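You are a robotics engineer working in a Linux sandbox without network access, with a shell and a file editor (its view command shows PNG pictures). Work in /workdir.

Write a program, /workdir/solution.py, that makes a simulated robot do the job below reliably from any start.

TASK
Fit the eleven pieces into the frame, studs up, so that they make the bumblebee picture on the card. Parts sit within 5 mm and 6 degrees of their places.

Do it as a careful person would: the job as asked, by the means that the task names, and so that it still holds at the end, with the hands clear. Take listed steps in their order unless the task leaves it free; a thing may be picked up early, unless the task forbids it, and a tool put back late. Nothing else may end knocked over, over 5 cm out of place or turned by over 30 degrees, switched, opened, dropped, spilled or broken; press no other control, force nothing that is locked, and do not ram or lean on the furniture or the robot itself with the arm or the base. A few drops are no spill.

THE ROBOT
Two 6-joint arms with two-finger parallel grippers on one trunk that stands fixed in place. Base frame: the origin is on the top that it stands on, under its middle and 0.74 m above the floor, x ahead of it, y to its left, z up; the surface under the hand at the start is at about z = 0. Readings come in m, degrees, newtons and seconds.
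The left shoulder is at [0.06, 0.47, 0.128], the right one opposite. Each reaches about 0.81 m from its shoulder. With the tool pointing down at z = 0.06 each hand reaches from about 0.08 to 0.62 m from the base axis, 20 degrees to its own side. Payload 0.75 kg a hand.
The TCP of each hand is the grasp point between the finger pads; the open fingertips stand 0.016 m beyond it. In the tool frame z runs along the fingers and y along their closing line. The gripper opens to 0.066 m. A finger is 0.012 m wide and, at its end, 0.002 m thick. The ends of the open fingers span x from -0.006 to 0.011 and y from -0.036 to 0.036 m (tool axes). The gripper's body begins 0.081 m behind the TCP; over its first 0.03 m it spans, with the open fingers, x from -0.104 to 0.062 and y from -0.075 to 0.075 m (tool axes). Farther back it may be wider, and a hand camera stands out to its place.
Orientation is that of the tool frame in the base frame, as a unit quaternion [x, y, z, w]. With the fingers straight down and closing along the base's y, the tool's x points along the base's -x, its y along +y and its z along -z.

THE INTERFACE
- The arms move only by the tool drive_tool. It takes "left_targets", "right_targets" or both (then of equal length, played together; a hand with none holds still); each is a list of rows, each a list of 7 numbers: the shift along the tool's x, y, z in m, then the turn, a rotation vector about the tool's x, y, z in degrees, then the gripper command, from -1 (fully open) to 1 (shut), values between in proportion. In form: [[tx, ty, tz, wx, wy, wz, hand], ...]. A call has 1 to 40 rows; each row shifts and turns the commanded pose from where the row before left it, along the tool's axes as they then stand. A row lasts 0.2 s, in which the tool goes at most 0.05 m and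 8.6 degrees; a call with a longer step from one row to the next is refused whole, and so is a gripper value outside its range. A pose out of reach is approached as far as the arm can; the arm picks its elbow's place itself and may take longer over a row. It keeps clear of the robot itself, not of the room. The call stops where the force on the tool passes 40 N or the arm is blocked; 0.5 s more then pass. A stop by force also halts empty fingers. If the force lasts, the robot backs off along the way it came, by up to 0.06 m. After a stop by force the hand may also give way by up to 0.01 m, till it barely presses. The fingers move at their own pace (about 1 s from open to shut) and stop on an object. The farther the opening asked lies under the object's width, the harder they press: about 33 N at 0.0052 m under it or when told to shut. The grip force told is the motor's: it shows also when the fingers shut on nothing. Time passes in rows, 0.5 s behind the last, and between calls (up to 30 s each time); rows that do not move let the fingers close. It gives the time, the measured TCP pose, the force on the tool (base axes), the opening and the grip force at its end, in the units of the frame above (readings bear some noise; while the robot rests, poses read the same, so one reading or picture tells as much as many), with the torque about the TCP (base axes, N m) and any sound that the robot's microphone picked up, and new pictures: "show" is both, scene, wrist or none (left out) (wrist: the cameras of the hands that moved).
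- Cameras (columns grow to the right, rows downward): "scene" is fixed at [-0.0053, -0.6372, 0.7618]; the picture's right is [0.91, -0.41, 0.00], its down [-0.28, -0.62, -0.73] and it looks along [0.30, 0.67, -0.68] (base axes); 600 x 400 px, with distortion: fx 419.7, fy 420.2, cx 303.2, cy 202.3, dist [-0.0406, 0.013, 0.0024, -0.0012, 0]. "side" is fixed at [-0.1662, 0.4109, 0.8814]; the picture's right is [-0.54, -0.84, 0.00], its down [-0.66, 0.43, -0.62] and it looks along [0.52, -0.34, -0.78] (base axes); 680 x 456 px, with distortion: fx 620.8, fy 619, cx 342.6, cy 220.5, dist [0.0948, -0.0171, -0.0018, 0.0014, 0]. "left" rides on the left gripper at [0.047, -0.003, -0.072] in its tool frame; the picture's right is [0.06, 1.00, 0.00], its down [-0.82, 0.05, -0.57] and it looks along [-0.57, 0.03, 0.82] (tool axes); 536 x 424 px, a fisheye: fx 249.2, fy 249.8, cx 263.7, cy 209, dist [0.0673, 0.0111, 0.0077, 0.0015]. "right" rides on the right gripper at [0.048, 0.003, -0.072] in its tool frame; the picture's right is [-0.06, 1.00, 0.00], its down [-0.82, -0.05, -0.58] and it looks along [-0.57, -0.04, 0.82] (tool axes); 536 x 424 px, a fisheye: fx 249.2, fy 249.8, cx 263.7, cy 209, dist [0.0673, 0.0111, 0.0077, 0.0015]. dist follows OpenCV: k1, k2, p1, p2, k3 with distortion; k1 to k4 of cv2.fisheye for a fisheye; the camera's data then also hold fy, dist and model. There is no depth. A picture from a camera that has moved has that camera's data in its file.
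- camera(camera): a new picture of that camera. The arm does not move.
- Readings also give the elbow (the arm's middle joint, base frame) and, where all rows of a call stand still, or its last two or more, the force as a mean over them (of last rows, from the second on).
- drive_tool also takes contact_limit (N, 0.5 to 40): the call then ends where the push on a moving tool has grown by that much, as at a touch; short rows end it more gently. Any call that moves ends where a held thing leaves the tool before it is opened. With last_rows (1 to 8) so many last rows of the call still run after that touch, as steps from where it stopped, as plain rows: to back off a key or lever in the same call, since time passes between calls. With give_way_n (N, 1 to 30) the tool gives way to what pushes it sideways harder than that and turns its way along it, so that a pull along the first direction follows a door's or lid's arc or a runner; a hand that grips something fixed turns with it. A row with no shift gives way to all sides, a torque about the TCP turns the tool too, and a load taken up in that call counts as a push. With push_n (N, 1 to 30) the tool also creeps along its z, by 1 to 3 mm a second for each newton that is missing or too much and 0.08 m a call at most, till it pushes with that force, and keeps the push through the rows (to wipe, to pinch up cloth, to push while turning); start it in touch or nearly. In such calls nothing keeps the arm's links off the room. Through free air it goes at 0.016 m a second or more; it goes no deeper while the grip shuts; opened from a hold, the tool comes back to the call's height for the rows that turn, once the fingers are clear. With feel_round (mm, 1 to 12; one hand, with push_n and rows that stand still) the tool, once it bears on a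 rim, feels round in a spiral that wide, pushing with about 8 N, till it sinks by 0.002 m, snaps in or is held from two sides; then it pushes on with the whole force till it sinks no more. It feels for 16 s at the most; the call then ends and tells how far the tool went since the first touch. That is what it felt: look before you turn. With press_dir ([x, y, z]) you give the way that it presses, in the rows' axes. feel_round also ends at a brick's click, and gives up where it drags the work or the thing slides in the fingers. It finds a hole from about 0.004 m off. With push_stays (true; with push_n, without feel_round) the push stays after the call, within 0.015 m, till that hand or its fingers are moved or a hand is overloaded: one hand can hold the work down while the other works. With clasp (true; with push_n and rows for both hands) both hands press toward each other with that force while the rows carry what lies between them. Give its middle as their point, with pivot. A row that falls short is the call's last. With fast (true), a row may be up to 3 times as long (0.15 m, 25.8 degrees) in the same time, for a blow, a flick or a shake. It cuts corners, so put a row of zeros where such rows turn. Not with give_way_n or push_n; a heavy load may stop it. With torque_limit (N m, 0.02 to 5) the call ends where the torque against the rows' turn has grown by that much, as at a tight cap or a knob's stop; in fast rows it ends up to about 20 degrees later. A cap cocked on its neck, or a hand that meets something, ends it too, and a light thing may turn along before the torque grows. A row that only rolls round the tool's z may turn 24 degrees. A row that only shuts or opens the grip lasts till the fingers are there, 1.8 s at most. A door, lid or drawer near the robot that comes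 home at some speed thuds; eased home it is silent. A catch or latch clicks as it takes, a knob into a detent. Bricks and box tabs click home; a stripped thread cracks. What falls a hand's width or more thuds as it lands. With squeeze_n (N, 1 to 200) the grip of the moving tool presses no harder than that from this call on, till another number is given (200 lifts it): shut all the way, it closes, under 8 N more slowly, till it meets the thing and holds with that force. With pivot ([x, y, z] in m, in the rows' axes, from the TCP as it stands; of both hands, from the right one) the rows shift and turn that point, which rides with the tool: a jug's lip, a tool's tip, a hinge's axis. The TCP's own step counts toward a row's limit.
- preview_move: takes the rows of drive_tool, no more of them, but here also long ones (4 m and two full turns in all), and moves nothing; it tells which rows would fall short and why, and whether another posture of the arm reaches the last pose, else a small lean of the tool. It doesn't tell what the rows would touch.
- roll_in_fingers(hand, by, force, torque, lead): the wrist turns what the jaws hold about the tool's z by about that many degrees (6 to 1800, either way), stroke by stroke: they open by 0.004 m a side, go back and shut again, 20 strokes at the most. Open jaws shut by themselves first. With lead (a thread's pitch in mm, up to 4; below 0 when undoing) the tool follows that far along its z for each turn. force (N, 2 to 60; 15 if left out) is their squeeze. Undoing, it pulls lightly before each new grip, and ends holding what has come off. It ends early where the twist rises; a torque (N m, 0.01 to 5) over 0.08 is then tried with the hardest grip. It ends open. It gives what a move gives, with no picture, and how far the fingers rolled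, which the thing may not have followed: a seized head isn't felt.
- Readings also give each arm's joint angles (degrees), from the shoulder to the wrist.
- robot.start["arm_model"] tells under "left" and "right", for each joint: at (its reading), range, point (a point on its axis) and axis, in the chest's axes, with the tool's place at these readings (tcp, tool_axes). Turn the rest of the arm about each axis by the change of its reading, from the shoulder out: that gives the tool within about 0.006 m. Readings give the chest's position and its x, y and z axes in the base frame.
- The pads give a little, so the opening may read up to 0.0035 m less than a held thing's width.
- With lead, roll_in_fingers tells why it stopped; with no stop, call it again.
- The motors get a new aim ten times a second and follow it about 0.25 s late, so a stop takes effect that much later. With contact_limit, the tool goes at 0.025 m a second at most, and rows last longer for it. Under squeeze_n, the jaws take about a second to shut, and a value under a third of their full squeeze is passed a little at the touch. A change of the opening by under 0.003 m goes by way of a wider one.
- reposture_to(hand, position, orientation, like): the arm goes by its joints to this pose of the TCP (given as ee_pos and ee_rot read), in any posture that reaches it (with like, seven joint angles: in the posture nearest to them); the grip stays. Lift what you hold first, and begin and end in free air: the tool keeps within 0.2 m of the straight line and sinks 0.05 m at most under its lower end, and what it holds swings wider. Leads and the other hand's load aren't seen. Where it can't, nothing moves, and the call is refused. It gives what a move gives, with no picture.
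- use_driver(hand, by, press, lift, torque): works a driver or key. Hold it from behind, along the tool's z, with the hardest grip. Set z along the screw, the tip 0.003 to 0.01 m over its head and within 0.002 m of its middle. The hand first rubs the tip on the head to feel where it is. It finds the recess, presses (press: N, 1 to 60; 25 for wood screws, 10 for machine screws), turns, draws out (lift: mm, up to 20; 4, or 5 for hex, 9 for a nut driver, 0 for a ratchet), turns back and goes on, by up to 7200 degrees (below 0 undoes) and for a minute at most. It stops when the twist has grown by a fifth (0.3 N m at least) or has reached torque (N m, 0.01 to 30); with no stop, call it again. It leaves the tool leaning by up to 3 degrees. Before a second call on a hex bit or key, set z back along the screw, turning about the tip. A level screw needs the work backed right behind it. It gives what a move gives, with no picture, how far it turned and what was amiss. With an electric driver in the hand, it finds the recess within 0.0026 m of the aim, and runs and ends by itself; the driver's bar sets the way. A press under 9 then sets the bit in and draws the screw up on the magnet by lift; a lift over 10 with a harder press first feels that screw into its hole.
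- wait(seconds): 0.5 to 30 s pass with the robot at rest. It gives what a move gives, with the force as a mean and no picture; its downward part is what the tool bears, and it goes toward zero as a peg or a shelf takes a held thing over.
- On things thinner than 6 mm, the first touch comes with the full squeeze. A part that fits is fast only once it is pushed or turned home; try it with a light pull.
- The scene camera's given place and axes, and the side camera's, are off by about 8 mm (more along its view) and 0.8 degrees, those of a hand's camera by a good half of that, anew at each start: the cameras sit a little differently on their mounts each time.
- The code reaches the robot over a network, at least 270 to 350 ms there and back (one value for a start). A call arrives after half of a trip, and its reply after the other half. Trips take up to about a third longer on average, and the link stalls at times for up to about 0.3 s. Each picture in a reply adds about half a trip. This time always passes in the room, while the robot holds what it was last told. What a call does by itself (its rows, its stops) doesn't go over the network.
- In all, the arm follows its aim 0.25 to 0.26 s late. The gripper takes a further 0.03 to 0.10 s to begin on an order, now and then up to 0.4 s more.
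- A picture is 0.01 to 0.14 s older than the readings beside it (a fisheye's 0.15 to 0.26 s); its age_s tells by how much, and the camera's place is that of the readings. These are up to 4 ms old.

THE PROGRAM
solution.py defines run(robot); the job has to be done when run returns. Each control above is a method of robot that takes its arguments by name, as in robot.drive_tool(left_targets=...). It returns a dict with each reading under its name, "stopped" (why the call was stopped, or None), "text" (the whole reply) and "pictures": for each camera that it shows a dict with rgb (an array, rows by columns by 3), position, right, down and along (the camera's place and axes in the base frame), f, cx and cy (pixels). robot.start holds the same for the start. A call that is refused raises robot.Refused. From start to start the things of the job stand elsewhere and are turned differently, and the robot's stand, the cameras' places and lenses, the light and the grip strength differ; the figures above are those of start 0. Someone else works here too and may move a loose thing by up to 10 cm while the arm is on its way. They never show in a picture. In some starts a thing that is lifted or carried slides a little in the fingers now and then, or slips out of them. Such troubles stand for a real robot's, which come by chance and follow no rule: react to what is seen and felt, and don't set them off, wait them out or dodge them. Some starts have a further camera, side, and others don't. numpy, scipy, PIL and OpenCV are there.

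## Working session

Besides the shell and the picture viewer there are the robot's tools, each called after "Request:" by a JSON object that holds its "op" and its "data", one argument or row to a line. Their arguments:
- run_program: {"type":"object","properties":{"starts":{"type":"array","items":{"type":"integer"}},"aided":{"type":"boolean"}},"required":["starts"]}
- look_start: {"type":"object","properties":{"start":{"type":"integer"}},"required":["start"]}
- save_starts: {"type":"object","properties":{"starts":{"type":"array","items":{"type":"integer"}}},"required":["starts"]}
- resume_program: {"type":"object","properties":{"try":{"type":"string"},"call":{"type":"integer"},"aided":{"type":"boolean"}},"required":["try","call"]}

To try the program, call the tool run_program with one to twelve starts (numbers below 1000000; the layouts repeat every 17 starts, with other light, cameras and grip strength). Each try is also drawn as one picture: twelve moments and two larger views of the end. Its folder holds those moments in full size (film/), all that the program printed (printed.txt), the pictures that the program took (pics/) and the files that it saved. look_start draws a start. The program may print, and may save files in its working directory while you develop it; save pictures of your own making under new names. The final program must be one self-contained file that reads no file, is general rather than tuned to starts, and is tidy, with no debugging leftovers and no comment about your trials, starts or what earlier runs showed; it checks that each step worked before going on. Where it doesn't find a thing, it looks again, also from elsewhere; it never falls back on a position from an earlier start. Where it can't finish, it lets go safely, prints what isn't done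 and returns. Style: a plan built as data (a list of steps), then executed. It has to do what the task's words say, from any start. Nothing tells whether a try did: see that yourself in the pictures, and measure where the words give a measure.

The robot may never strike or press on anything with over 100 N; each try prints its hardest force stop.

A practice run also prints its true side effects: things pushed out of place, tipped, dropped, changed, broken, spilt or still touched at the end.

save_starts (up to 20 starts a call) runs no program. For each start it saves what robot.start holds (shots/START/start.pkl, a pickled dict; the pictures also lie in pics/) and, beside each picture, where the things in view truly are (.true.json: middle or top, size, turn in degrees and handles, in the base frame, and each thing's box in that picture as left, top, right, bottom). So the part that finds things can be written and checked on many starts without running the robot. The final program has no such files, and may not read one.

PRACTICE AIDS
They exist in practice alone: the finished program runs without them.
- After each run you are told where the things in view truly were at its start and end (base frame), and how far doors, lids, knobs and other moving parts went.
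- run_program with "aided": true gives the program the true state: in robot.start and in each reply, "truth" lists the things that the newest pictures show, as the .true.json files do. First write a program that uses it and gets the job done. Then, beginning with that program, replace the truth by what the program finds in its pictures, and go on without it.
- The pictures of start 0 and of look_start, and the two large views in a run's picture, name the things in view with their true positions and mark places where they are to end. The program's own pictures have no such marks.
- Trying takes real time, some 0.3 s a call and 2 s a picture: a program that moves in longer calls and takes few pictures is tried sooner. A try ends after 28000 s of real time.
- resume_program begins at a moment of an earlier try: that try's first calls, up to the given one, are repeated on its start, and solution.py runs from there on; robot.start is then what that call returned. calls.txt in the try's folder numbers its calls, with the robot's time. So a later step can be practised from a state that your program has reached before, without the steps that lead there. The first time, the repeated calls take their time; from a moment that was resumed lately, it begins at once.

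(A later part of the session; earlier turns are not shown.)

```bash
cd /workdir && cat src/10_base.py && cat src/20_shapes.py && cat t44.py | head -60 && cat wrap.py && ls
```

```text
"""Fits the eleven pieces of the bumblebee mosaic into their frame.

The hand cameras do all the measuring: solid models of the pieces and the frame are fitted to the edges in
each picture, which also tells where the hand truly is. Each piece is pinched at its top, sunk beside its
neighbours, slid up to them and let go. Whatever is then not seen in its place is taken up again or nudged.
"""
import copy
import itertools
from typing import NamedTuple

import cv2
import numpy as np
from scipy.optimize import least_squares
from scipy.spatial.transform import Rotation

# Lengths are in millimetres and angles in radians, unless a name says otherwise.
DEG = np.pi / 180

# ---------------------------------------------------------------- the puzzle

STUDS = """
bbbbbbbbbbbbbbbbbbbyyyyb
bbbbbbwwwbbbwwwbbbyyyyyy
bbbbbwwwwwbwwwwwbbyyyyyy
bkbbbwwwwwbwwwwwbbbyyyyb
bbkbbbwwwwbwwwwbbbbbbbbb
bbbkbbbwwwbwwwbbbbbbbbbb
bbbkkkyykkyykkyybbbbbbbb
bbkkkkyykkyykkyykbbbbbbb
bkkwkkyykkyykkyykkbbbbbb
bkkkkkyykkyykkyykkkkbbbb
bkrrkkyykkyykkyykkbbrrrb
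bbkkkkyykkyykkyykbbrryrr
bbbbbkyykkyykkyybbbrryrr
bbbbbbbkbbkbbkbbbbbbrrrb
bwbbbbkbbkbbkbbbbbbbbgbb
wywbbbbbbbbbbbbbgbbgbgbg
gwggbgggbggbgggbgggggggg
gggggggggggggggggggggggg
""".split()
TILING = """
HHCSSLLL
HCCSSGGL
HCCGGGPL
TTTTOOPP
MMBOONPN
MBBBBNNN
""".split()
NAMES = {"H": "hooked", "C": "chunky", "S": "square", "L": "large corner", "G": "long stepped",
         "P": "pronged", "T": "straight", "O": "short stepped", "M": "small corner",
         "B": "branched", "N": "notched"}

PITCH, CELL = 8.0, 24.0
INSET = 0.5                     # a piece's sides stand this far inside its cells
BODY, STUD, STUD_RADIUS = 16.0, 1.7, 2.4
INNER = np.array([97.1, 73.1])  # half sizes of the frame
OUTER = np.array([112.35, 88.35])
WALL_FOOT, FLOOR, RIM = 6.5, 9.0, 15.5     # heights in the frame as a camera sees them; pieces rest at FLOOR
PLATE = np.array([[-35.2, -86.6], [35.2, -74.3]])
BOARD = np.array([395.0, 160.0])
BOARD_TOP, BOARD_RIM = 9.0, 6.0
CARD_PITCH, CARD_WIDTH, CARD_LENGTH, CARD_MARGIN, CARD_SLOPE = 13.73, 420.0, 302.0, 31.4, 60.3 * DEG

GROUND, BLUE, GREEN, RED, YELLOW, WHITE, BLACK, WOOD, GOLD, LINING, GREY, TABLE, PRINT, BESIDE = range(14)
STUD_COLOURS = np.array([[" bgrywk".index(c) for c in row] for row in STUDS[::-1]]).T


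# ---------------------------------------------------------------- poses (single ones or stacks)

X, Y, Z = np.eye(3)


def pose(shift=(0, 0, 0), turn=(0, 0, 0)):
    shift, turn = np.broadcast_arrays(np.array(shift, float), np.array(turn, float))
    matrix = np.zeros(shift.shape[:-1] + (4, 4))
    matrix[..., :3, :3] = Rotation.from_rotvec(turn.reshape(-1, 3).copy()).as_matrix().reshape(shift.shape + (3,))
    matrix[..., :3, 3], matrix[..., 3, 3] = shift, 1
    return matrix


def about(axis, angle):
    return pose(turn=np.multiply.outer(angle, axis))


def flat(x, y, z, yaw):
    return pose((x, y, z), (0, 0, yaw))


def raised(matrix, height):
    return pose((0, 0, height)) @ matrix


def inverse(matrix):
    return np.linalg.inv(matrix)


def apply(matrix, points):
    shift = matrix[..., None, :3, 3] if matrix.ndim > 2 else matrix[:3, 3]
    return np.asarray(points) @ np.swapaxes(matrix[..., :3, :3], -1, -2) + shift


def twist(matrix):
    return np.concatenate([matrix[..., :3, 3], Rotation.from_matrix(matrix[..., :3, :3]).as_rotvec()], -1)


def between(start, end):
    """The shift and turn from one pose to another, in the first one's axes."""
    return twist(inverse(start) @ end)


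def turned(start, end):
    return norm(between(start, end)[..., 3:])


def apart(first, second):
    """The level distance between two poses."""
    return norm((first - second)[..., :2, 3])


def heading(matrix):
    return np.arctan2(matrix[..., 1, 0], matrix[..., 0, 0])


def slant(matrix):
    """How far a pose's z leans from straight up."""
    return np.arccos(np.clip(matrix[..., 2, 2], -1, 1))


def squared(matrix):
    """The nearest pose that has one of its axes upright."""
    up = matrix[2, :3]
    axis = np.cross(np.sign(up) * (np.abs(up) == np.abs(up).max()), up)
    return matrix @ pose(turn=axis * np.arcsin(norm(axis)) / (norm(axis) + 1e-12))


def askew(matrix):
    """How far a pose is from having one of its axes upright."""
    return turned(matrix, squared(matrix))


def wrap(angle):
    return (angle + np.pi) % (2 * np.pi) - np.pi


def norm(vectors):
    return np.linalg.norm(vectors, axis=-1)


# ---------------------------------------------------------------- solid models

def line_samples(start, end, spacing):
    start, end = np.array(start, float), np.array(end, float)
    length = norm(end - start)
    count = max(1, int(round(length / spacing)))
    share = (np.arange(count)[:, None] + 0.5) / count
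    return np.c_[start + share * (end - start), np.tile((end - start) / length, (count, 1))]


def ring_samples(low, high, z, spacing):
    corners = [(low[0], low[1], z), (high[0], low[1], z), (high[0], high[1], z), (low[0], high[1], z)]
    return np.vstack([line_samples(corners[k - 1], corners[k], spacing) for k in range(4)])


def marks(spots, z, material, weight=1.0):
    return np.stack(np.broadcast_arrays(spots[:, 0], spots[:, 1], z, material, weight), -1)


class Shape:
    """Painted boxes, samples (point, direction) of the edges that may show,
    and marks (point, material, weight) by which it is searched for."""

    patches = ()    # the middles of squares of four bright studs of one colour

    def ready(self, boxes, edges, marks):
        self.boxes, self.edges, self.marks = np.array(boxes, float), np.vstack(edges), np.vstack(marks)
        low, high = self.boxes[:, 0].min(0), self.boxes[:, 1].max(0)
        self.middle, self.radius = (low + high) / 2, norm(high - low) / 2 + STUD

    def cast(self, origin, rays):
        """Depth and material where rays in the shape's own axes first meet it."""
        rays = np.where(np.abs(rays) < 1e-9, 1e-9, rays)
        depth = np.full(len(rays), np.inf)
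        for low, high in self.solid(origin):
            a, b = ((low - origin) / rays).T, ((high - origin) / rays).T
            near, far = np.minimum(a, b).max(0), np.maximum(a, b).min(0)
            depth = np.where((near < far) & (near > 0), np.minimum(depth, near), depth)
        depth = self.relief(origin, rays, depth)
        material = np.full(len(rays), GROUND)
        hit = np.isfinite(depth)
        material[hit] = self.paint(origin + rays[hit] * depth[hit, None])
        return depth, material

    def solid(self, origin):
        return self.boxes

    def relief(self, origin, rays, depth):
        return depth

    def gap(self, points):
        """How far points lie outside the shape along its axes; below 0 inside it."""
        points = points[..., None, :]
        return np.maximum(self.boxes[:, 0] - points, points - self.boxes[:, 1]).max(-1).min(-1)


class PieceShape(Shape):
    """Origin under the middle of the bounding box, x to the picture's right, y to its top."""

    def __init__(self, letter):
        cells = np.array([[c == letter for c in row] for row in TILING[::-1]]).T
        low, high = np.argwhere(cells).min(0), np.argwhere(cells).max(0) + 1
        self.cells = cells[low[0]:high[0], low[1]:high[1]]
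        self.half = (high - low) * CELL / 2
        self.home = np.r_[(low + high - cells.shape) * CELL / 2, FLOOR]
        colours = STUD_COLOURS * np.kron(cells, np.ones((3, 3), int))
        self.colours = np.pad(colours[3 * low[0]:3 * high[0], 3 * low[1]:3 * high[1]], 1)
        self.studs = (np.argwhere(self.colours) - 0.5) * PITCH - self.half
        around = cv2.dilate((self.colours > 0).astype(np.uint8), np.ones((3, 3))) > (self.colours > 0)
        self.ready(list(self.rectangles()), list(self.seams()), [
            marks(self.studs, BODY, self.colours[self.colours > 0]),
            marks((np.argwhere(around) - 0.5) * PITCH - self.half, BODY, BESIDE, 0.6)])
        self.underside = self.edges[(self.edges[:, 2] == 0) & (self.gap(self.edges[:, :3] + Z) > -0.1), :3]
        self.corners = np.array([corner for box in self.boxes for corner in itertools.product(*box.T)])
        self.skin, self.normals = np.hsplit(np.array(list(self.facets())), 2)
        blocks = np.lib.stride_tricks.sliding_window_view(self.colours, (2, 2))
        plain = (np.ptp(blocks, axis=(2, 3)) == 0) & ~np.isin(blocks[..., 0, 0], (GROUND, BLACK))
        self.patches = np.argwhere(plain) * PITCH - self.half

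    def rectangles(self):
        spans = [itertools.combinations(range(n + 1), 2) for n in self.cells.shape]
        full = [(a, c, b, d) for (a, b), (c, d) in itertools.product(*spans) if self.cells[a:b, c:d].all()]
        for box in full:
            if not any(other != box and other[0] <= box[0] and other[1] <= box[1]
                       and other[2] >= box[2] and other[3] >= box[3] for other in full):
                yield [np.r_[np.array(box[:2]) * CELL - self.half + INSET, 0],
                       np.r_[np.array(box[2:]) * CELL - self.half - INSET, BODY]]

    def seams(self):
        solid = self.colours > 0
        for i, j in np.ndindex(solid.shape[0] - 1, solid.shape[1] - 1):
            corner = np.array([i, j]) * PITCH - self.half
            for across, along in ((np.array([1, 0]), np.array([0, 1])), (np.array([0, 1]), np.array([1, 0]))):
                a, b = self.colours[tuple([i, j] + along)], self.colours[i + 1, j + 1]
                if a != b:
                    start = corner + across * INSET * (int(b > 0) - int(a > 0))
                    for z, count in [(BODY, 3), (0, 3), (BODY + STUD, 1)][:2 if a and b else 3]:
                        yield line_samples([*start, z], [*(start + along * PITCH), z], PITCH / count)
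            block = solid[i:i + 2, j:j + 2].astype(int)
            if not block.all() and (block.sum() % 2 or len(np.unique(self.colours[i:i + 2, j:j + 2])) > 2):
                spot = corner + INSET * np.sign([np.diff(block.sum(1))[0], np.diff(block.sum(0))[0]])
                yield line_samples([*spot, 1], [*spot, BODY - 1], 3.5)

    def facets(self):
        """The middles and normals of squares, one stud wide, that cover the piece all round."""
        for stud in self.studs:
            yield from ([*stud, BODY, *Z], [*stud, 0, *-Z])
            for normal, z in itertools.product((X, -X, Y, -Y), (BODY / 4, BODY * 3 / 4)):
                if not self.paint(np.r_[stud, z] + normal[None] * PITCH):
                    yield [*(np.r_[stud, z] + normal * (PITCH / 2 - INSET)), *normal]

    def sides(self):
        """For every outer side of a cell: the middle of its upper edge and the direction into the piece."""
        filled = np.pad(self.cells, 1)
        for cell, inward in itertools.product(np.argwhere(filled), np.array([(1, 0), (-1, 0), (0, 1), (0, -1)])):
            if not filled[tuple(cell - inward)]:
                yield np.r_[(cell - 0.5) * CELL - self.half - inward * (CELL / 2 - INSET), BODY], np.r_[inward, 0]

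    def foot(self, places):
        """The height of the lowest corner."""
        return apply(places, self.corners)[..., 2].min(-1)

    def paint(self, points):
        index = np.floor((points[:, :2] + self.half) / PITCH).astype(int) + 1
        index = np.clip(index, 0, np.array(self.colours.shape) - 1)
        return self.colours[index[:, 0], index[:, 1]]

    def solid(self, origin):
        """Seen from the side, the studs show as one more layer."""
        from_side = abs(origin[2] - BODY) < 0.35 * norm(origin - self.middle)
        return self.boxes + from_side * np.outer([0, STUD], Z)

    def relief(self, origin, rays, depth):
        reach = (BODY + STUD - origin[2]) / rays[:, 2]
        spots = origin + rays * reach[:, None]
        on_stud = norm((spots[:, :2] + self.half) % PITCH - PITCH / 2) < STUD_RADIUS
        return np.where(on_stud & (reach > 0) & (reach < depth) & (self.paint(spots) > 0), reach, depth)


class FrameShape(Shape):
    """Origin under the frame's middle, the name plate toward -y."""

    def __init__(self):
        (a, b), (c, d) = INNER, OUTER
        boxes = [[(-c, -d, 0), (c, -b, RIM)], [(-c, b, 0), (c, d, RIM)], [(-c, -d, 0), (-a, d, RIM)],
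                 [(a, -d, 0), (c, d, RIM)], [(-a, -b, 0), (a, b, WALL_FOOT)]]
        rings = ((-INNER, INNER, RIM), (-INNER, INNER, WALL_FOOT), (-OUTER, OUTER, RIM))
        bands = ((INNER - 12, LINING, 0.5), (INNER + 8, WOOD, 1), (OUTER + 14, GROUND, 0.5))
        plate = ring_samples(PLATE[0] + 4, PLATE[1] - 4, 0, 16)
        self.ready(boxes, [ring_samples(*ring, 4.0) for ring in rings],
                   [marks(plate, RIM, GOLD), marks(-plate, RIM, WOOD),
                    *(marks(ring_samples(-half, half, 0, 20), RIM, *rest) for half, *rest in bands)])

    def paint(self, points):
        return np.where((np.abs(points[:, :2]) < INNER - 1e-3).all(1), LINING, WOOD)


class BoardShape:
    """The grey board under the frame. It is searched for but not fitted."""

    def __init__(self):
        inner = BOARD - BOARD_RIM
        self.marks = np.vstack([marks(ring_samples(-inner - gap, inner + gap, 0, 50), BOARD_TOP, material)
                                for gap, material in ((-20, GREY), (-6, GREY), (6, TABLE), (20, TABLE))])


class CardShape:
    """Origin at the middle of the front foot, x to the picture's right. It is searched for but not fitted."""

    def __init__(self):
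        index = np.argwhere(STUD_COLOURS)
        index = index[index[:, 1] % 2 == 0]
        face = np.c_[(index + 0.5 - [12, 0]) * CARD_PITCH + [0, CARD_MARGIN], np.zeros(len(index))]
        points = apply(about(X, CARD_SLOPE), face)
        self.marks = marks(points, points[:, 2], STUD_COLOURS[tuple(index.T)])
        self.middle, self.radius = points.mean(0), CARD_WIDTH

    def cast(self, origin, rays):
        turn = about(X, CARD_SLOPE)[:3, :3]
        origin, rays = origin @ turn, rays @ turn
        depth = origin[2] / np.maximum(-rays[:, 2], 1e-9)
        x, y, _ = (origin + rays * depth[:, None]).T
        hit = (np.abs(x) < CARD_WIDTH / 2) & (y > 0) & (y < CARD_LENGTH)
        return np.where(hit, depth, np.inf), hit * PRINT

    def gap(self, points):
        x, y, z = np.moveaxis(points, -1, 0)
        depth, height = CARD_LENGTH * np.cos(CARD_SLOPE) + 50, CARD_LENGTH * np.sin(CARD_SLOPE)
        front = z * np.cos(CARD_SLOPE) - y * np.sin(CARD_SLOPE)
        return np.maximum.reduce([np.abs(x) - CARD_WIDTH / 2, front, z - height, y - depth])


def finger_outline(opening, corners, spacing):
    """For each finger, samples along corners that count y outward from its pad."""
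    for side in (-1, 1):
        points = ((np.array(corners) + [0, opening / 2, 0]) * [1, side, 1])[::side]
        yield np.vstack([line_samples(a, b, spacing) for a, b in zip(points, points[1:])])


# How a finger shows to its own hand's camera, from the middle of its tip: the sharp part, and all that it hides.
FINGER_EDGE = [(9.7, 15.9, -27.9), (5.1, 1.3, 0), (5, 0, 0), (-5.05, 0, 0), (-13.3, 2.2, -23)]
FINGER_COVER = [(-40, 200, -97), (60, 200, -60), (19, 70, -55), (16, 34, -52), (12.5, 23.5, -42), *FINGER_EDGE,
                (-33, 5.5, -80), (-40, 5.5, -97)]


from dev import *
# true end poses as told by run 025: frame, then H C S L G P T O M B N (x, y in mm, yaw)
D='''300 303 -9 -93 342 59 -94 341 35 -93 350 -12 -93 334 -71 -93 324 -35 -93 286 -80 -93 293 38 -93 278 -21 -93 259 63 -93 256 16 -93 252 -67 -93
301 338 38 7 264 63 7 288 66 7 333 84 7 393 80 7 360 64 7 411 35 7 293 19 8 354 15 7 274 -19 8 321 -13 8 404 -2 7
302 328 -6 82 284 -71 82 287 -48 82 280 1 83 301 58 82 308 22 83 351 64 83 335 -55 83 353 3 83 366 -82 83 373 -35 83 384 47 83
303 404 34 -88 436 106 -88 438 82 -88 451 35 -88 441 -24 -89 428 11 -88 393 -38 -88 390 81 -88 380 21 -88 354 103 -88 356 56 -88 358 -28 -88
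304 375 21 94 345 -53 95 343 -29 93 328 18 94 336 78 94 350 44 94 383 94 95 391 -25 95 398 36 94 428 -46 95 424 1 94 419 85 94
305 370 -34 6 295 -7 6 318 -4 6 364 13 6 425 6 6 391 -9 6 441 -40 6 323 -52 7 384 -57 6 304 -89 7 351 -84 6 434 -76 6
306 365 5 -90 400 76 -90 400 52 -90 411 5 -90 400 -54 -90 388 -19 -90 352 -67 -90 353 52 -90 341 -7 -90 317 75 -90 318 28 -90 317 -56 -90
307 317 -2 -90 351 69 -90 352 46 -90 365 -2 -90 352 -61 -90 340 -26 -89 305 -73 -89 304 45 -90 293 -14 -90 268 68 -90 269 21 -90 269 -62 -90
308 330 17 85 290 -50 85 292 -27 85 284 21 85 299 79 85 309 43 85 349 88 86 339 -31 86 355 28 86 373 -57 86 376 -10 86 384 73 85
309 365 5 -90 400 76 -91 400 52 -91 412 4 -90 401 -55 -90 388 -20 -90 353 -67 -90 351 52 -90 340 -7 -89 316 76 -90 316 28 -90 317 -56 -90
310 315 55 -90 350 126 -90 350 102 -90 362 55 -90 351 -5 -90 338 31 -90 302 -16 -90 302 103 -90 291 43 -89 266 126 -90 267 78 -90 267 -5 -89
311 281 -4 -1 211 32 -1 235 31 -1 282 42 -1 342 30 -1 306 17 -1 353 -19 -1 234 -17 -1 293 -30 -1 210 -52 -1 258 -53 -1 341 -54 -1'''
for l in D.split('\n'):
    v=np.array(l.split(),float); P=[flat(x,y,0,w*DEG) for x,y,w in v[1:].reshape(-1,3)]
    O=np.array([between(P[0]@pose(SHAPES[k].home),p) for k,p in zip('HCSLGPTOMBN',P[1:])])
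    print(int(v[0]),'worst shift %.1f mm, turn %.0f deg'%(norm(O[:,:2]).max(),np.abs(O[:,5]).max()/DEG))
import sys; sys.path.insert(0,'/workdir')
import tracer, numpy as np
def faults(start):
    r=np.random.default_rng(start); F={}
    a,b,c,d,e=map(str,r.permutation(list('NPOBMTGLSCH'))[:5])
    F[a]=('tumble',round(r.uniform(.6,1),2),int(r.uniform(50,85)),int(r.choice([0,90,-90])),int(r.uniform(80,110)))
    F[b]=('route',round(r.uniform(.5,.98),2))
    if start%2: F[c]=('at',*r.uniform(-25,25,2).round().tolist(),60,round(r.uniform(-8,8)))
    else: F[c]=('at',*r.uniform(-7,7,2).round().tolist(),22,round(r.uniform(-3,3)))
    if start%3==0: F[d]=('shove',round(r.uniform(-70,20)),round(r.uniform(-70,70)))
    if start>235: F={a:F[a],'TGLSCH'[start%6]:('shove',round(r.uniform(-60,20)),round(r.uniform(-70,70)))}
    return F
def run(robot):
    tracer.main(robot,faults=faults)
__pycache__
bias.py
build.py
cam0.py
colours.pkl
design.py
dev.py
digest.py
e1.py
e2.py
e3.py
ed.py
ex.py
ex2.py
final.py
find0.pkl
find1.pkl
fing0.py
fing1.py
fingdata.pkl
k0.pkl
k1.pkl
keep.pkl
kin0.py
mont.py
o0.txt
o1.txt
old
p.out
pics
plain.py
replay.py
runs
shots
solution.py
src
start0
t1.pkl
t1.py
t10.py
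t11.py
t12.py
t13.py
t14.py
t15.py
t16.py
t17.py
t18.py
t19.py
t2.py
t20.py
t21.py
t22.py
t23.py
t24.py
t25.py
t26.py
t27.py
t28.py
t29.py
t3.py
t30.py
t31.py
t32.py
t33.py
t34.py
t35.py
t36.py
t37.py
t38.py
t39.py
t4.py
t40.py
t41.py
t42.py
t43.py
t44.py
t5.py
t6.py
t7.py
t8.py
t9.py
tab.py
tracer.py
tumbled.pkl
view
wrap.py
x0.pkl
x1.pkl
```

```bash
cd /workdir && cat src/80_job.py
```

```text
# ---------------------------------------------------------------- doing the job

# Fingertips for looking over the table (x, y toward the arm's own side, z) and the hand's tilt in degrees.
SURVEY_VIEWS = [(170, 300, 270, -12), (290, 280, 270, 2), (410, 320, 240, 14), (300, 90, 220, 12)]
FURTHER_VIEWS = [(520, 330, 170, 20), (430, 110, 170, 22), (170, 90, 200, 0), (110, 250, 170, -15), (330, 480, 220, 0)]
CLOSE_VIEWS = [(0, 5), (115, 18), (-115, 18), (0, 25)]      # the hand's spin and tilt over a spot, in degrees
PARKED = (260, 450, 200, 0)
# Tolerances of a move: sideways, height, tilt and yaw.
ROUGH = np.array([2.0, 2.0, 1.5 * DEG, 1.5 * DEG])
GRIPPING = np.array([1.2, 0.8, 1.2 * DEG, 1.2 * DEG])
FITTING = np.array([0.7, 1.2, 0.8 * DEG, 0.5 * DEG])
# Heights of a piece's underside over the frame's floor: above the other pieces, and between them but above the rim.
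HOVER, SLIDE = BODY + STUD + 4, 12.5
OFF_THE_RIM = 1.2
ATTEMPTS, PATIENCE = 12, 30     # steps for one piece, and failed steps in all


def view_pose(arm, x, y, z, tilt_deg):
    return pose((x, np.copysign(y, arm.shoulder[1, 3]), z), (0, -tilt_deg * DEG, 0)) @ DOWN


def succeeds(action, *arguments):
    try:
        action(*arguments)
    except FAILURES as trouble:
        print(f"Trouble: {trouble}.")
        return False
    return True


class Job:
    def __init__(self, robot):
        self.arms = [Arm(robot, side) for side in ("right", "left")]
        self.scene = Scene()
        self.planner = Planner(self.scene, self.arms)
        self.parked = set()
        self.attempts = {}      # left for each piece whose turn has come
        self.patience = PATIENCE
        self.shunned = {piece: [] for piece in self.scene.pieces.values()}

    # ---- moving and looking

    def rise(self, arm):
        """Up to travelling height, the first bit with care."""
        if self.planner.headroom(arm, arm.tip()) < -25:
            arm.reach(within_reach(arm, lifted(arm.tip(), 20)), ROUGH, tries=1)
        height = -self.planner.headroom(arm, arm.tip())
        if height > 8:
            arm.follow(within_reach(arm, raised(arm.tip(), height))[None])

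    def move(self, arm, goal, opening):
        self.rise(arm)
        arm.opening = opening
        arm.follow(self.planner.route(arm, within_reach(arm, goal)))

    def park(self, arm):
        if arm not in self.parked:
            self.move(arm, view_pose(arm, *PARKED), WIDEST)
            self.parked.add(arm)

    def travel(self, arm, goal, opening):
        for other in self.arms:
            if other is not arm:
                self.park(other)
        self.parked.discard(arm)
        self.move(arm, goal, opening)

    def look(self, arm, *wanted):
        seen = self.scene.observe(arm, wanted)
        for body in wanted:
            if body not in seen:
                raise Trouble(f"the {body.name} does not show")

    def close_views(self, spot):
        """Arms and poses that look at a spot from several sides."""
        for spin, tilt in CLOSE_VIEWS:
            options = []
            for arm in self.arms:
                bearing = arm.to_polar(pose(spot))[0]
                tip = flat(*spot[:2], 25, bearing + spin * DEG) @ about(Y, -tilt * DEG) @ pose(100 * Z) @ DOWN
                detour = norm((within_reach(arm, tip) - tip)[:3, 3])
                if detour < 150 and self.planner.can_look(arm, tip):
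                    options.append((detour + 40 * (arm in self.parked), arm, tip))
            if options:
                yield min(options, key=lambda option: option[0])[1:]

    def locate(self, body):
        """Looks for a body where it was last, then from farther off, and closer wherever it may have been glimpsed."""
        views = [(arm, view_pose(arm, *view)) for arm in self.arms for view in SURVEY_VIEWS + FURTHER_VIEWS]
        views, spots = [view for view in views if self.planner.can_look(*view)], []
        if body.place is not None:
            spots = [apply(body.world(), body.shape.middle)]
            views = [*self.close_views(spots[0]), *sorted(views, key=lambda view: norm(view[1][:2, 3] - spots[0][:2]))]
        while views:
            arm, tip = views.pop(0)
            self.travel(arm, tip, WIDEST)
            if body in self.scene.observe(arm, [body]):
                return True
            glimpse = self.scene.glimpses.pop(body, None)
            if glimpse is not None and len(spots) < 4 and all(norm((glimpse - spot)[:2]) > 30 for spot in spots):
                spots.append(glimpse)
                views[:0] = self.close_views(glimpse)
        return False

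    def look_again(self, arm, piece, planned):
        """Makes sure that the piece still lies about where a plan has it."""
        self.look(arm, piece)
        if norm(between(planned, piece.world())[:3]) > 15 or turned(planned, piece.world()) > 12 * DEG:
            raise Trouble(f"the {piece.name} is not where it was seen before")

    # ---- handling one piece

    def pick(self, piece, grip):
        arm, planned = grip.arm, piece.world()
        self.travel(arm, raised(planned @ grip.grasp, LOOKOUT), grip.opening)
        for height, tolerances, tries in ((15, ROUGH, 2), (0, GRIPPING, 4)):
            self.look_again(arm, piece, planned)
            tip = piece.world() @ grip.grasp
            if self.planner.finger_gap(piece, tip, grip.opening) < -0.5:
                raise Trouble(f"the fingers have no room beside the {piece.name}")
            arm.reach(lifted(tip, height), tolerances, tries=tries)
        arm.grip(0)
        if not grip.width - 6 < arm.width < grip.width + 3:
            raise Trouble(f"the fingers missed the {piece.name}")
        piece.attach(arm.hand, HELD)
        self.rise(arm)
        self.check_hold(piece, grip)

    def check_hold(self, piece, grip, *others):
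        self.look(grip.arm, piece, *others)
        if turned(grip.grasp, inverse(piece.place)) > 15 * DEG:
            raise Trouble(f"the {piece.name} has turned in the fingers")

    def watch(self, piece, grip):
        """Looks at the held piece and the frame. Neither may have moved far."""
        frame, before = self.scene.frame, self.scene.frame.place
        self.check_hold(piece, grip, frame)
        if apart(frame.place, before) > 15:
            raise Trouble("the frame has moved")

    def steer(self, piece, grip, goal, tolerances):
        """Brings the held piece to a pose in the frame's axes, checking by eye."""
        frame = self.scene.frame
        for _ in range(3):
            grip.arm.reach(frame.place @ goal, tolerances, piece.place)
            self.watch(piece, grip)
            if np.all(np.abs(between(frame.place @ goal, piece.world())) < 1.4 * np.repeat(tolerances, [2, 1, 2, 1])):
                return

    def insert(self, piece, grip):
        """Sinks the piece beside its neighbours, slides it up to them and lowers it as far as the fingers allow."""
        arm, scene, frame, shape = grip.arm, self.scene, self.scene.frame, piece.shape
        at_rim = np.sign(shape.home[:2]) * (np.abs(shape.home[:2]) + shape.half > INNER - 2)
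        aim = pose(shape.home - np.r_[OFF_THE_RIM * at_rim, 0])
        for _ in range(3):
            above = raised(frame.place @ aim @ inverse(piece.place), LOOKOUT)
            self.travel(arm, above, 0)
            self.check_hold(piece, grip, frame)
            if apart(frame.place @ aim @ inverse(piece.place), above) < 20:
                break
        for _ in range(4):
            entry, room = self.planner.entry(piece, frame.place @ aim)
            entry = inverse(frame.place) @ entry
            self.steer(piece, grip, raised(entry, HOVER), FITTING * [np.clip(room / 2.5, 0.5, 1.5), 1, 1, 1])
            arm.reach(frame.place @ raised(entry, SLIDE), ROUGH * [1, 0.7, 1, 1], piece.place, 2)
            if room < 2 or scene.footprint(piece)[1] > BODY - 1:
                self.watch(piece, grip)
                if scene.footprint(piece)[1] > BODY - 1:
                    continue
            self.steer(piece, grip, raised(aim, SLIDE), FITTING)
            if scene.footprint(piece)[0] > -0.3:
                continue
            tip = frame.place @ aim @ inverse(piece.place)
            level = min(max(self.planner.release_height(piece, tip[None], grip.width)[0], 1), SLIDE)
            if level < SLIDE - 3:
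                arm.reach(frame.place @ raised(aim, level), ROUGH, piece.place, 2)
            if scene.footprint(piece)[1] < level + 4:
                return self.release(arm, piece, scene.home(piece)[2, 3])
        raise Trouble(f"the {piece.name} does not go in")

    def set_down(self, piece, arm, rest=None):
        if rest is None:
            cost, rest = self.planner.nearest_rest(arm, piece, inverse(piece.place), arm.width)
            if not np.isfinite(cost):
                raise Trouble(f"there is no room to set the {piece.name} down")
        self.travel(arm, raised(rest @ inverse(piece.place), LOOKOUT), 0)
        self.scene.observe(arm)
        if self.planner.room_to_lie(piece, rest) < 3:
            raise Trouble(f"something is in the way of the {piece.name}")
        for height in (10, 1 if slant(rest) < STEEP else -1.5):     # on an edge it must not drop at all
            arm.reach(raised(rest, height), ROUGH, piece.place, 2)
        self.release(arm, piece, piece.shape.foot(rest))

    def release(self, arm, piece, foot):
        """Opens the fingers and lifts them clear. The piece is taken to lie below where it hung, at the height foot."""
        if piece.parent is arm.hand:
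            place = piece.world()
            piece.parent, piece.place, piece.doubt = None, flat(*place[:2, 3], foot, heading(place)), LYING
        self.scene.unsure.add(piece)
        if arm.opening == 0:
            arm.grip(arm.width + 2 * TIGHT_ROOM + 1)
        tip = arm.tip()
        if abs(tip[2, 1]) > 0.5:    # one finger lies under the piece, and would tip it over if it rose at once
            arm.reach(pose(tip[:3, 2] * [-24, -24, 0]) @ tip, ROUGH, tries=1)
        self.rise(arm)

    def give_up(self, piece, grip):
        """Frees the hand: a piece that it still holds is set down in a clear spot."""
        arm = grip.arm
        if arm.holds():
            succeeds(arm.grip, 0)
        for _ in range(3):
            if piece.parent is arm.hand and arm.holds():
                succeeds(self.set_down, piece, arm)
        self.release(arm, piece, BOARD_TOP)

    def carry(self, piece, grip):
        """Takes the piece one stage on: home, or to a rest where it can be gripped better."""
        try:
            self.pick(piece, grip)
            if grip.rest is None:
                self.insert(piece, grip)
            else:
                self.set_down(piece, grip.arm, grip.rest)
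        except FAILURES:
            self.shunned[piece].append(grip.grasp)
            self.give_up(piece, grip)
            raise
        self.scene.observe(grip.arm, [piece])

    def nudge(self, piece):
        arm, start, stroke = self.planner.choose_nudge(piece)
        planned = piece.world()
        self.travel(arm, raised(start, LOOKOUT), WIDEST)
        self.look_again(arm, piece, planned)
        start = pose((piece.world() - planned)[:3, 3]) @ start
        self.scene.unsure.add(piece)
        arm.grip(NEARLY_SHUT)
        for tip in (raised(start, 15), start, pose(stroke) @ start, pose(0.7 * stroke) @ start):
            arm.reach(tip, GRIPPING, tries=2)
        self.rise(arm)

    def advance(self, piece, limits):
        """Looks for the piece if need be, and does the next thing that brings it nearer to its home."""
        for body in (piece, self.scene.frame):
            if body in self.scene.unsure and not self.locate(body):
                self.attempts[piece] //= 4
                raise Trouble(f"the {body.name} is nowhere to be seen")
        if self.seated(piece, limits):
            return
        leaning, shunned = slant(piece.world()), self.shunned[piece]
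        grip = self.planner.choose_grip(piece, shunned) if leaning < STEEP else None
        if grip is None and leaning > ASKEW:
            grip = self.planner.choose_righting(piece, shunned)
            shunned += [grip.grasp] if grip else []
        if grip:
            self.carry(piece, grip)
        else:
            self.nudge(piece)

    def seated(self, piece, limits):
        return piece not in self.scene.unsure and self.scene.at_home(piece, limits)

    def settle(self, limits):
        """Works on the pieces whose turn has come, the topmost first, till all are seated or given up."""
        scene = self.scene
        while self.patience and (wrong := [piece for piece, left in self.attempts.items()
                                           if left and not self.seated(piece, limits)]):
            piece = max(wrong, key=lambda piece: np.inf if piece in scene.unsure else piece.world()[2, 3])
            self.attempts[piece] -= 1
            if not succeeds(self.advance, piece, limits):
                self.patience -= 1
                scene.unsure |= {piece, scene.frame}

    # ---- the steps of the plan

    def wake(self):
        for arm in self.arms:
            succeeds(arm.take_command)

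    def survey(self):
        """Looks over the table with both hands, finds how their cameras sit, and maps what lies there."""
        shots = []
        for arm in self.arms:
            pictures = []
            for views in (SURVEY_VIEWS, FURTHER_VIEWS[2:]):
                for view in views:
                    self.travel(arm, view_pose(arm, *view), WIDEST)
                    pictures.append(arm.photograph())
                mount, quality = fit_mount(pictures, arm.camera.place)
                if quality > 0.7:
                    break
            else:
                raise Trouble(f"the {arm.side} camera does not show its fingers")
            arm.camera.place = mount
            shots += [(arm, picture) for picture in pictures]
        self.scene.survey(self.arms, shots)

    def find_missing(self):
        for body in self.scene.bodies:
            if body.place is None:
                self.locate(body)
        if self.scene.frame.place is None:
            raise Trouble("there is no frame to fill")

    def fit_in(self, letter):
        self.attempts[self.scene.pieces[letter]] = ATTEMPTS
        self.settle(MEANWHILE)

    def inspect(self):
        """Looks at every piece once more and puts right what is not in its place."""
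        self.scene.unsure |= set(self.attempts)
        self.attempts = dict.fromkeys(self.attempts, ATTEMPTS // 3)
        self.settle(FINALLY)

    def clear_away(self):
        for arm in self.arms:
            if not succeeds(self.park, arm):
                succeeds(self.park, arm)

    def report(self):
        wrong = [piece.name for piece in self.scene.pieces.values() if not self.seated(piece, FINALLY)]
        if wrong:
            print(f"Not done. These were not seen in their places: {', '.join(wrong)}.")
        else:
            print("All eleven pieces lie in their places.")


# In this order every piece can be slid up to its neighbours from a free side.
PLAN = [(Job.wake,), (Job.survey,), (Job.find_missing,), *((Job.fit_in, letter) for letter in "NPOBMTGLSCH"),
        (Job.inspect,)]


def run(robot):
    job = Job(robot)
    for step, *arguments in PLAN:
        if not any(succeeds(step, job, *arguments) for _ in range(2)):
            break
    job.clear_away()
    job.report()
```

```bash
cd /workdir && cat src/60_scene.py
```

```text
# ---------------------------------------------------------------- what lies where

JUST_FOUND = doubt(12, 4, 0.3, 5)
LYING = doubt(1.5, 1, 0.3, 1)
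STANDING_STILL = doubt(0.2, 0.05, 0.03, 0.08)
IN_FRAME = doubt(0.6, 0.3, 0.4, 0.7)
HELD = doubt(1.5, 1.5, 2, 2)
ANYHOW = doubt(6, 6, 6, 6)
WIDE, NARROW = (14, 8, 4, 2, 0, 0), (4, 2, 0, 0)    # how far edges are looked for in each round, in pixels
FEET = (4, 19, 32)      # heights at which a piece may lie: on the table or board, in the frame, on other pieces
# Shares of a model's edges that must be met: as a rule, for a guessed attitude, and for a body that is unsure.
SHOWING, FAIRLY, PLAINLY = 0.62, 0.72, 0.8
FLAT, ASKEW = 1.5 * DEG, 8 * DEG    # a piece surely lies flat if it leans less, and surely not if it leans more
# How far a piece may lie from its home (shift, turn): to speak for the frame, while later pieces can still
# push it there, and in the end.
ROUGHLY, MEANWHILE, FINALLY = (12, 10 * DEG), (5.5, 5 * DEG), (4.3, 5 * DEG)
SHOVED = 115.0          # how far someone may move a thing
LEVEL = 3.5             # a piece is down when no part of its underside is higher than this above the frame's floor


class Scene:
    def __init__(self):
        self.pieces = {letter: Body(PieceShape(letter), name=f"{name} piece") for letter, name in NAMES.items()}
        self.frame = Body(FrameShape(), name="frame")
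        self.card, self.board = Body(CardShape(), name="card"), Body(BoardShape(), name="board")
        self.bodies = [self.frame, *self.pieces.values()]
        self.unsure = set(self.bodies)      # these must be seen before their poses count
        self.glimpses = {}                  # where something was seen that may be a missing piece

    def known(self):
        return [body for body in self.bodies if body.place is not None]

    def around(self, place, span):
        return [body for body in self.known() if apart(body.world(), place) < span + body.shape.radius]

    def held(self, arm):
        return self.riders(arm.hand)

    def home(self, piece):
        return self.frame.place @ pose(piece.shape.home)

    def at_home(self, piece, limits):
        return (piece.parent is self.frame and apart(piece.world(), self.home(piece)) < limits[0]
                and abs(heading(piece.place)) < limits[1])

    def footprint(self, piece):
        """How far the piece's underside stands out over the rim, and how high it gets above the frame's floor."""
        points = apply(inverse(self.frame.place) @ piece.world(), piece.shape.underside)
        return (np.abs(points[:, :2]) - INNER).max(), points[:, 2].max() - FLOOR

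    def prepare(self, arm, picture):
        arm.expect(picture.read)
        picture.eye = arm.camera.world()
        for outline in finger_outline(picture.opening, FINGER_COVER, 4):
            picture.hide(apply(inverse(arm.camera.place), outline[:, :3]))
        picture.classify()

    def free(self, body, place, others):
        """Whether a piece at this pose leaves the room alone that other bodies fill."""
        if body is self.frame:
            return True
        inside = apply(place, np.insert(body.shape.studs, 2, BODY / 4, 1))
        return all(np.mean(other.shape.gap(apply(inverse(other.world()), inside)) < -1) < 0.15
                   for other in [*others, self.card] if other.place is not None)

    def riders(self, body):
        return [other for other in self.bodies if other.parent is body]

    def colours(self, body):
        """The marks by which a body is searched for. The frame's include some studs of the pieces in it."""
        found = body.shape.marks
        for piece in self.riders(body):
            covered = piece.shape.gap(apply(inverse(piece.place), found[:, :3])) < 0
            studs = np.insert(piece.shape.studs[::4], 2, BODY, 1)
            found = np.r_[found[~covered], marks(apply(piece.place, studs), FLOOR + BODY, piece.shape.paint(studs))]
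        return found

    def candidates(self, overhead, body, feet):
        """The poses at which the colours in a picture suit a body best."""
        colours = self.colours(body)
        if body is self.frame:
            spots = spots_within((110, -260), (560, 260), 2)
            tries = overhead.search(colours, spots, np.arange(0, 180, 3) * DEG, BOARD_TOP, 4)
            tries += [(score, place @ about(Z, np.pi)) for score, place in tries]
            if body.place is not None:
                spots = spots_within(body.place[:2, 3] - SHOVED, body.place[:2, 3] + SHOVED, 2)
                yaws = heading(body.place) + np.arange(-9, 10, 3) * DEG
                tries += overhead.search(colours, spots, yaws, BOARD_TOP, 2)
        else:
            tries = [entry for foot in feet for entry in overhead.search(
                colours, overhead.colourful_spots(foot + BODY), np.arange(0, 360, 7.5) * DEG, foot, 3)]
        return [place for score, place in tries if score > max(0.25, 0.7 * max(entry[0] for entry in tries))]

    def bear_out(self, picture, body, place, scenery):
        """Fits a body from a guessed pose. Gives the pose and how well its edges bear it out, from 0 to 1."""
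        trial, camera = Body(body.shape, place, ANYHOW), Body(None, picture.eye)
        riders = [Body(other.shape, other.place, parent=trial) for other in self.riders(body)]
        around = [other for other in scenery if norm((other.world() - place)[:3, 3]) < other.shape.radius + 70]
        bodies = [trial, *riders, *around]
        expected, met = fit(picture, camera, bodies, {trial: place}, (6, 4, 2, 0, 0))[:len(riders) + 1].sum(0)
        possible = self.free(body, trial.place, [other for other in scenery if other not in self.unsure])
        return trial.place, met / max(expected, 50) * (possible and not wrong_face(picture, camera, bodies, trial))

    def find_level(self, overhead, body, feet, scenery=()):
        """Searches a whole picture for a body that lies about level. Gives (merit, share, pose), the best first."""
        picture = overhead.pictures[0]
        found = [self.bear_out(picture, body, place, scenery) for place in self.candidates(overhead, body, feet)]
        found = [(picture.agreement(self.colours(body), place) * share ** 2, share, place) for place, share in found]
        found = [(merit, share, place) for merit, share, place in found if merit > self.least_merit(body, place)]
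        return sorted(found, key=lambda entry: -entry[0])

    def least_merit(self, body, place):
        """The frame's corners all look alike, so more of it must show unless it lies about as before."""
        as_before = (body.place is not None and turned(body.world(), place) < 15 * DEG
                     and apart(body.world(), place) < SHOVED)
        return 0.46 if body is self.frame and not as_before else 0.3

    def find_held(self, picture, piece, scenery):
        """The best pose of a piece that has slid or swung between the fingertips, or None."""
        swings = piece.parent.world() @ about(Y, np.arange(-90, 91, 6) * DEG) @ piece.place
        guesses = [*self.candidates(Overhead([picture]), piece, [piece.world()[2, 3]]), *swings]
        found = [self.bear_out(picture, piece, guess, scenery) for guess in guesses]
        place, share = max(found, key=lambda entry: entry[1])
        return place if share > FAIRLY else None

    def find(self, picture, body, scenery):
        """The best pose of a body in a picture, or None. A loose piece may have fallen into any attitude."""
        picture = picture.without([*scenery, self.card])
        if body.parent not in (None, self.frame):
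            return self.find_held(picture, body, scenery)
        found = [entry[1:] for entry in self.find_level(Overhead([picture]), body, FEET, scenery)]
        if body is self.frame or found and found[0][0] > 0.9:
            return found[0][1] if found else None
        tumbling = Tumbling(picture, body.shape, [other for other in scenery if other not in self.unsure])
        guesses = tumbling.search(picture.eye[:3, 3] if body.place is None else body.world()[:3, 3])
        guesses += [squared(guess) for guess in guesses[:4] if FLAT < askew(guess) < 3 * ASKEW]
        for place, share in (self.bear_out(picture, body, guess, scenery) for guess in guesses):
            in_view = picture.sees(picture.project(apply(inverse(picture.eye) @ place, body.shape.skin))).mean()
            if share * in_view > FAIRLY:
                found.append((share, place))
        if guesses:
            self.glimpses[body] = apply(guesses[0], body.shape.middle)
        found = [(tumbling.gain(place[None])[0] * (share + 0.06 * (askew(place) < ASKEW)) ** 2, place)
                 for share, place in found if tumbling.resting(place[None]) > 0.5]
        return max((entry for entry in found if entry[0] > 0), key=lambda entry: entry[0], default=(0, None))[1]

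    def showing(self, picture, camera, counts):
        """The bodies whose edges were met, with their shares. Where little of the frame is to be seen,
        a piece that lies at its home stands in for it."""
        shares = {body: met / max(expected, 32) for body, (expected, met) in counts.items()}
        shares = {body: share for body, share in shares.items()
                  if share > SHOWING and not wrong_face(picture, camera, list(counts), body)}
        witnesses = [share for body, share in shares.items() if body is self.frame or self.at_home(body, ROUGHLY)]
        if witnesses and self.frame in counts and counts[self.frame][1] > 0.45 * (counts[self.frame][0] - 40):
            shares[self.frame] = max(witnesses)
        return shares

    def match(self, arm, picture, bodies, reaches, starts=()):
        """Fits the hand and the bodies together, leaving out those that fail. Gives the ones that show, with their
        shares, and the ones that fail first, as those may hide others."""
        arm.expect(picture.read)
        failed, beliefs = [], {link: link.place for body in [arm.hand, *bodies] for link in body.chain()}
        while bodies:
            counts = fit(picture, arm.camera, bodies, beliefs, reaches, [s for s in starts if s[0] in bodies])
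            showing = self.showing(picture, arm.camera, dict(zip(bodies, counts)))
            bad = [body for body, count in zip(bodies, counts) if count[0] >= 32 and body not in showing]
            if showing and not bad:
                arm.correct(picture.read)
                picture.eye = arm.camera.world()
                return {body: showing[body] for body in self.bodies if body in showing}, failed
            for body in beliefs:
                body.place = beliefs[body]
            failed = failed or bad
            bodies = [body for body in bodies if bad and body not in bad]
        return {}, failed

    def observe(self, arm, wanted=()):
        """Takes a picture and brings the map up to date. What is wanted, or is gone from its place by the
        hand, is searched for. Gives the bodies that show."""
        picture = arm.photograph()
        self.prepare(arm, picture)
        near = self.around(arm.hand.place, 110 + arm.hand.place[2, 3])
        seen, failed = self.match(arm, picture, near, WIDE)
        close = self.around(arm.hand.place, 50)
        sought = {*wanted, *(body for body in failed if body in close and body.parent not in failed)}
        self.unsure -= {body for body, share in seen.items() if share > PLAINLY}
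        self.unsure |= set(failed)
        starts = {}
        for body in self.bodies:
            if (body in self.unsure or body not in seen) and body in sought and body.parent not in starts:
                place = self.find(picture, body, [other for other in near if body not in other.chain()])
                if place is not None:
                    if body.place is None or body.parent is not arm.hand and turned(body.world(), place) > ASKEW:
                        self.enter(body, place)
                    starts[body] = inverse(body.parent.world()) @ place if body.parent else place
        if starts:
            seen = self.match(arm, picture, list(dict.fromkeys([*near, *starts])), NARROW, starts.items())[0]
        seen = [body for body in seen if body not in self.unsure or body in (*wanted, *starts)]
        for body in seen:
            self.unsure.discard(body)
            if body is self.frame:
                body.doubt = STANDING_STILL
            elif body.parent is not arm.hand:
                self.lay(body)
        return seen

    def lay(self, piece):
        """Lets a piece that is down in the frame ride with it; any other lies by itself."""
        if self.frame.place is not None and max(self.footprint(piece)) < LEVEL and slant(piece.world()) < 1:
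            piece.attach(self.frame, IN_FRAME)
        else:
            piece.attach(None, LYING if askew(piece.world()) < FLAT else HELD)

    def enter(self, body, place):
        """Puts a body on the map anew."""
        self.unsure.add(body)
        if body is self.frame:
            body.place = flat(*place[:2, 3], BOARD_TOP, heading(place))
            body.doubt = JUST_FOUND * [1, 1, 0.02, 0.1, 0.1, 1]
        elif askew(place) < ASKEW:
            body.parent, body.place, body.doubt = None, squared(place), JUST_FOUND
        else:
            body.parent, body.place, body.doubt = None, place, ANYHOW

    def sightings(self, shots):
        """What pictures from high up show, as far as they agree: (merit, body, arm, readings, pose from the hand)."""
        found = []
        for arm, picture in shots:
            self.prepare(arm, picture)
            overhead = Overhead([picture])
            found += [(merit, place, body, arm, picture) for body in self.bodies
                      for merit, _, place in self.find_level(overhead, body, FEET[:1])[:1]]
        found.sort(key=lambda entry: -entry[0])
        best = {body: place for _, place, body, *_ in found[::-1]}
        for merit, place, body, arm, picture in found:
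            if apart(place, best[body]) < 90 and abs(wrap(heading(place) - heading(best[body]))) < 20 * DEG:
                yield merit, body, arm, picture.read, arm.camera.place @ inverse(picture.eye) @ place

    def survey(self, arms, shots):
        """Maps everything from pictures taken high up, and learns how both arms differ from their readings."""
        sightings = list(self.sightings(shots))
        if not sightings:
            raise Trouble("neither the frame nor a piece can be seen")
        merits, bodies, seers, reads, from_hand = map(np.array, zip(*sightings))
        same = (bodies[:, None] == bodies) * merits ** 4
        same /= same.sum(1, keepdims=True)

        def placed(errors):
            tips = [arm.forward(reads + error) for arm, error in zip(arms, errors.reshape(-1, 6))]
            places = np.where((seers == arms[0])[:, None, None], *tips) @ from_hand
            means = np.einsum("ab,bij->aij", same, places)
            feet = np.where(bodies == self.frame, BOARD_TOP, np.clip(means[:, 2, 3], 0, BOARD_TOP))
            return pose(np.c_[means[:, :2, 3], feet]) @ about(Z, heading(means)), places

        def misfit(errors):
            misses = between(*placed(errors)) / doubt(3, 3, 2, 1) * merits[:, None]
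            usual = [np.linalg.cholesky(np.linalg.inv(arm.covariance)).T @ error
                     for arm, error in zip(arms, errors.reshape(-1, 6))]
            return np.r_[misses.ravel(), np.ravel(usual)]

        errors = least_squares(misfit, np.zeros(6 * len(arms)), loss="soft_l1", x_scale=DEG).x
        for arm, error in zip(arms, errors.reshape(-1, 6)):
            arm.error, arm.covariance = error, arm.covariance / 30
        for arm, picture in shots:
            picture.eye = arm.forward(picture.read + arm.error) @ arm.camera.place
        overhead = Overhead([picture for _, picture in shots])
        for body, low, high, stride, spread in ((self.board, (130, -150), (480, 150), 2, 20),
                                                (self.card, (300, -200), (700, 200), 1, 30)):
            yaws = np.arange(-90 - spread, -90 + spread, 1.5) * DEG
            body.place = overhead.search(body.shape.marks, spots_within(low, high, stride), yaws, 0)[0][1]
        for body, place in zip(bodies, placed(errors)[0]):
            if body.place is None and self.free(body, place, self.known()):
                self.enter(body, place)
                self.unsure.discard(body)
```

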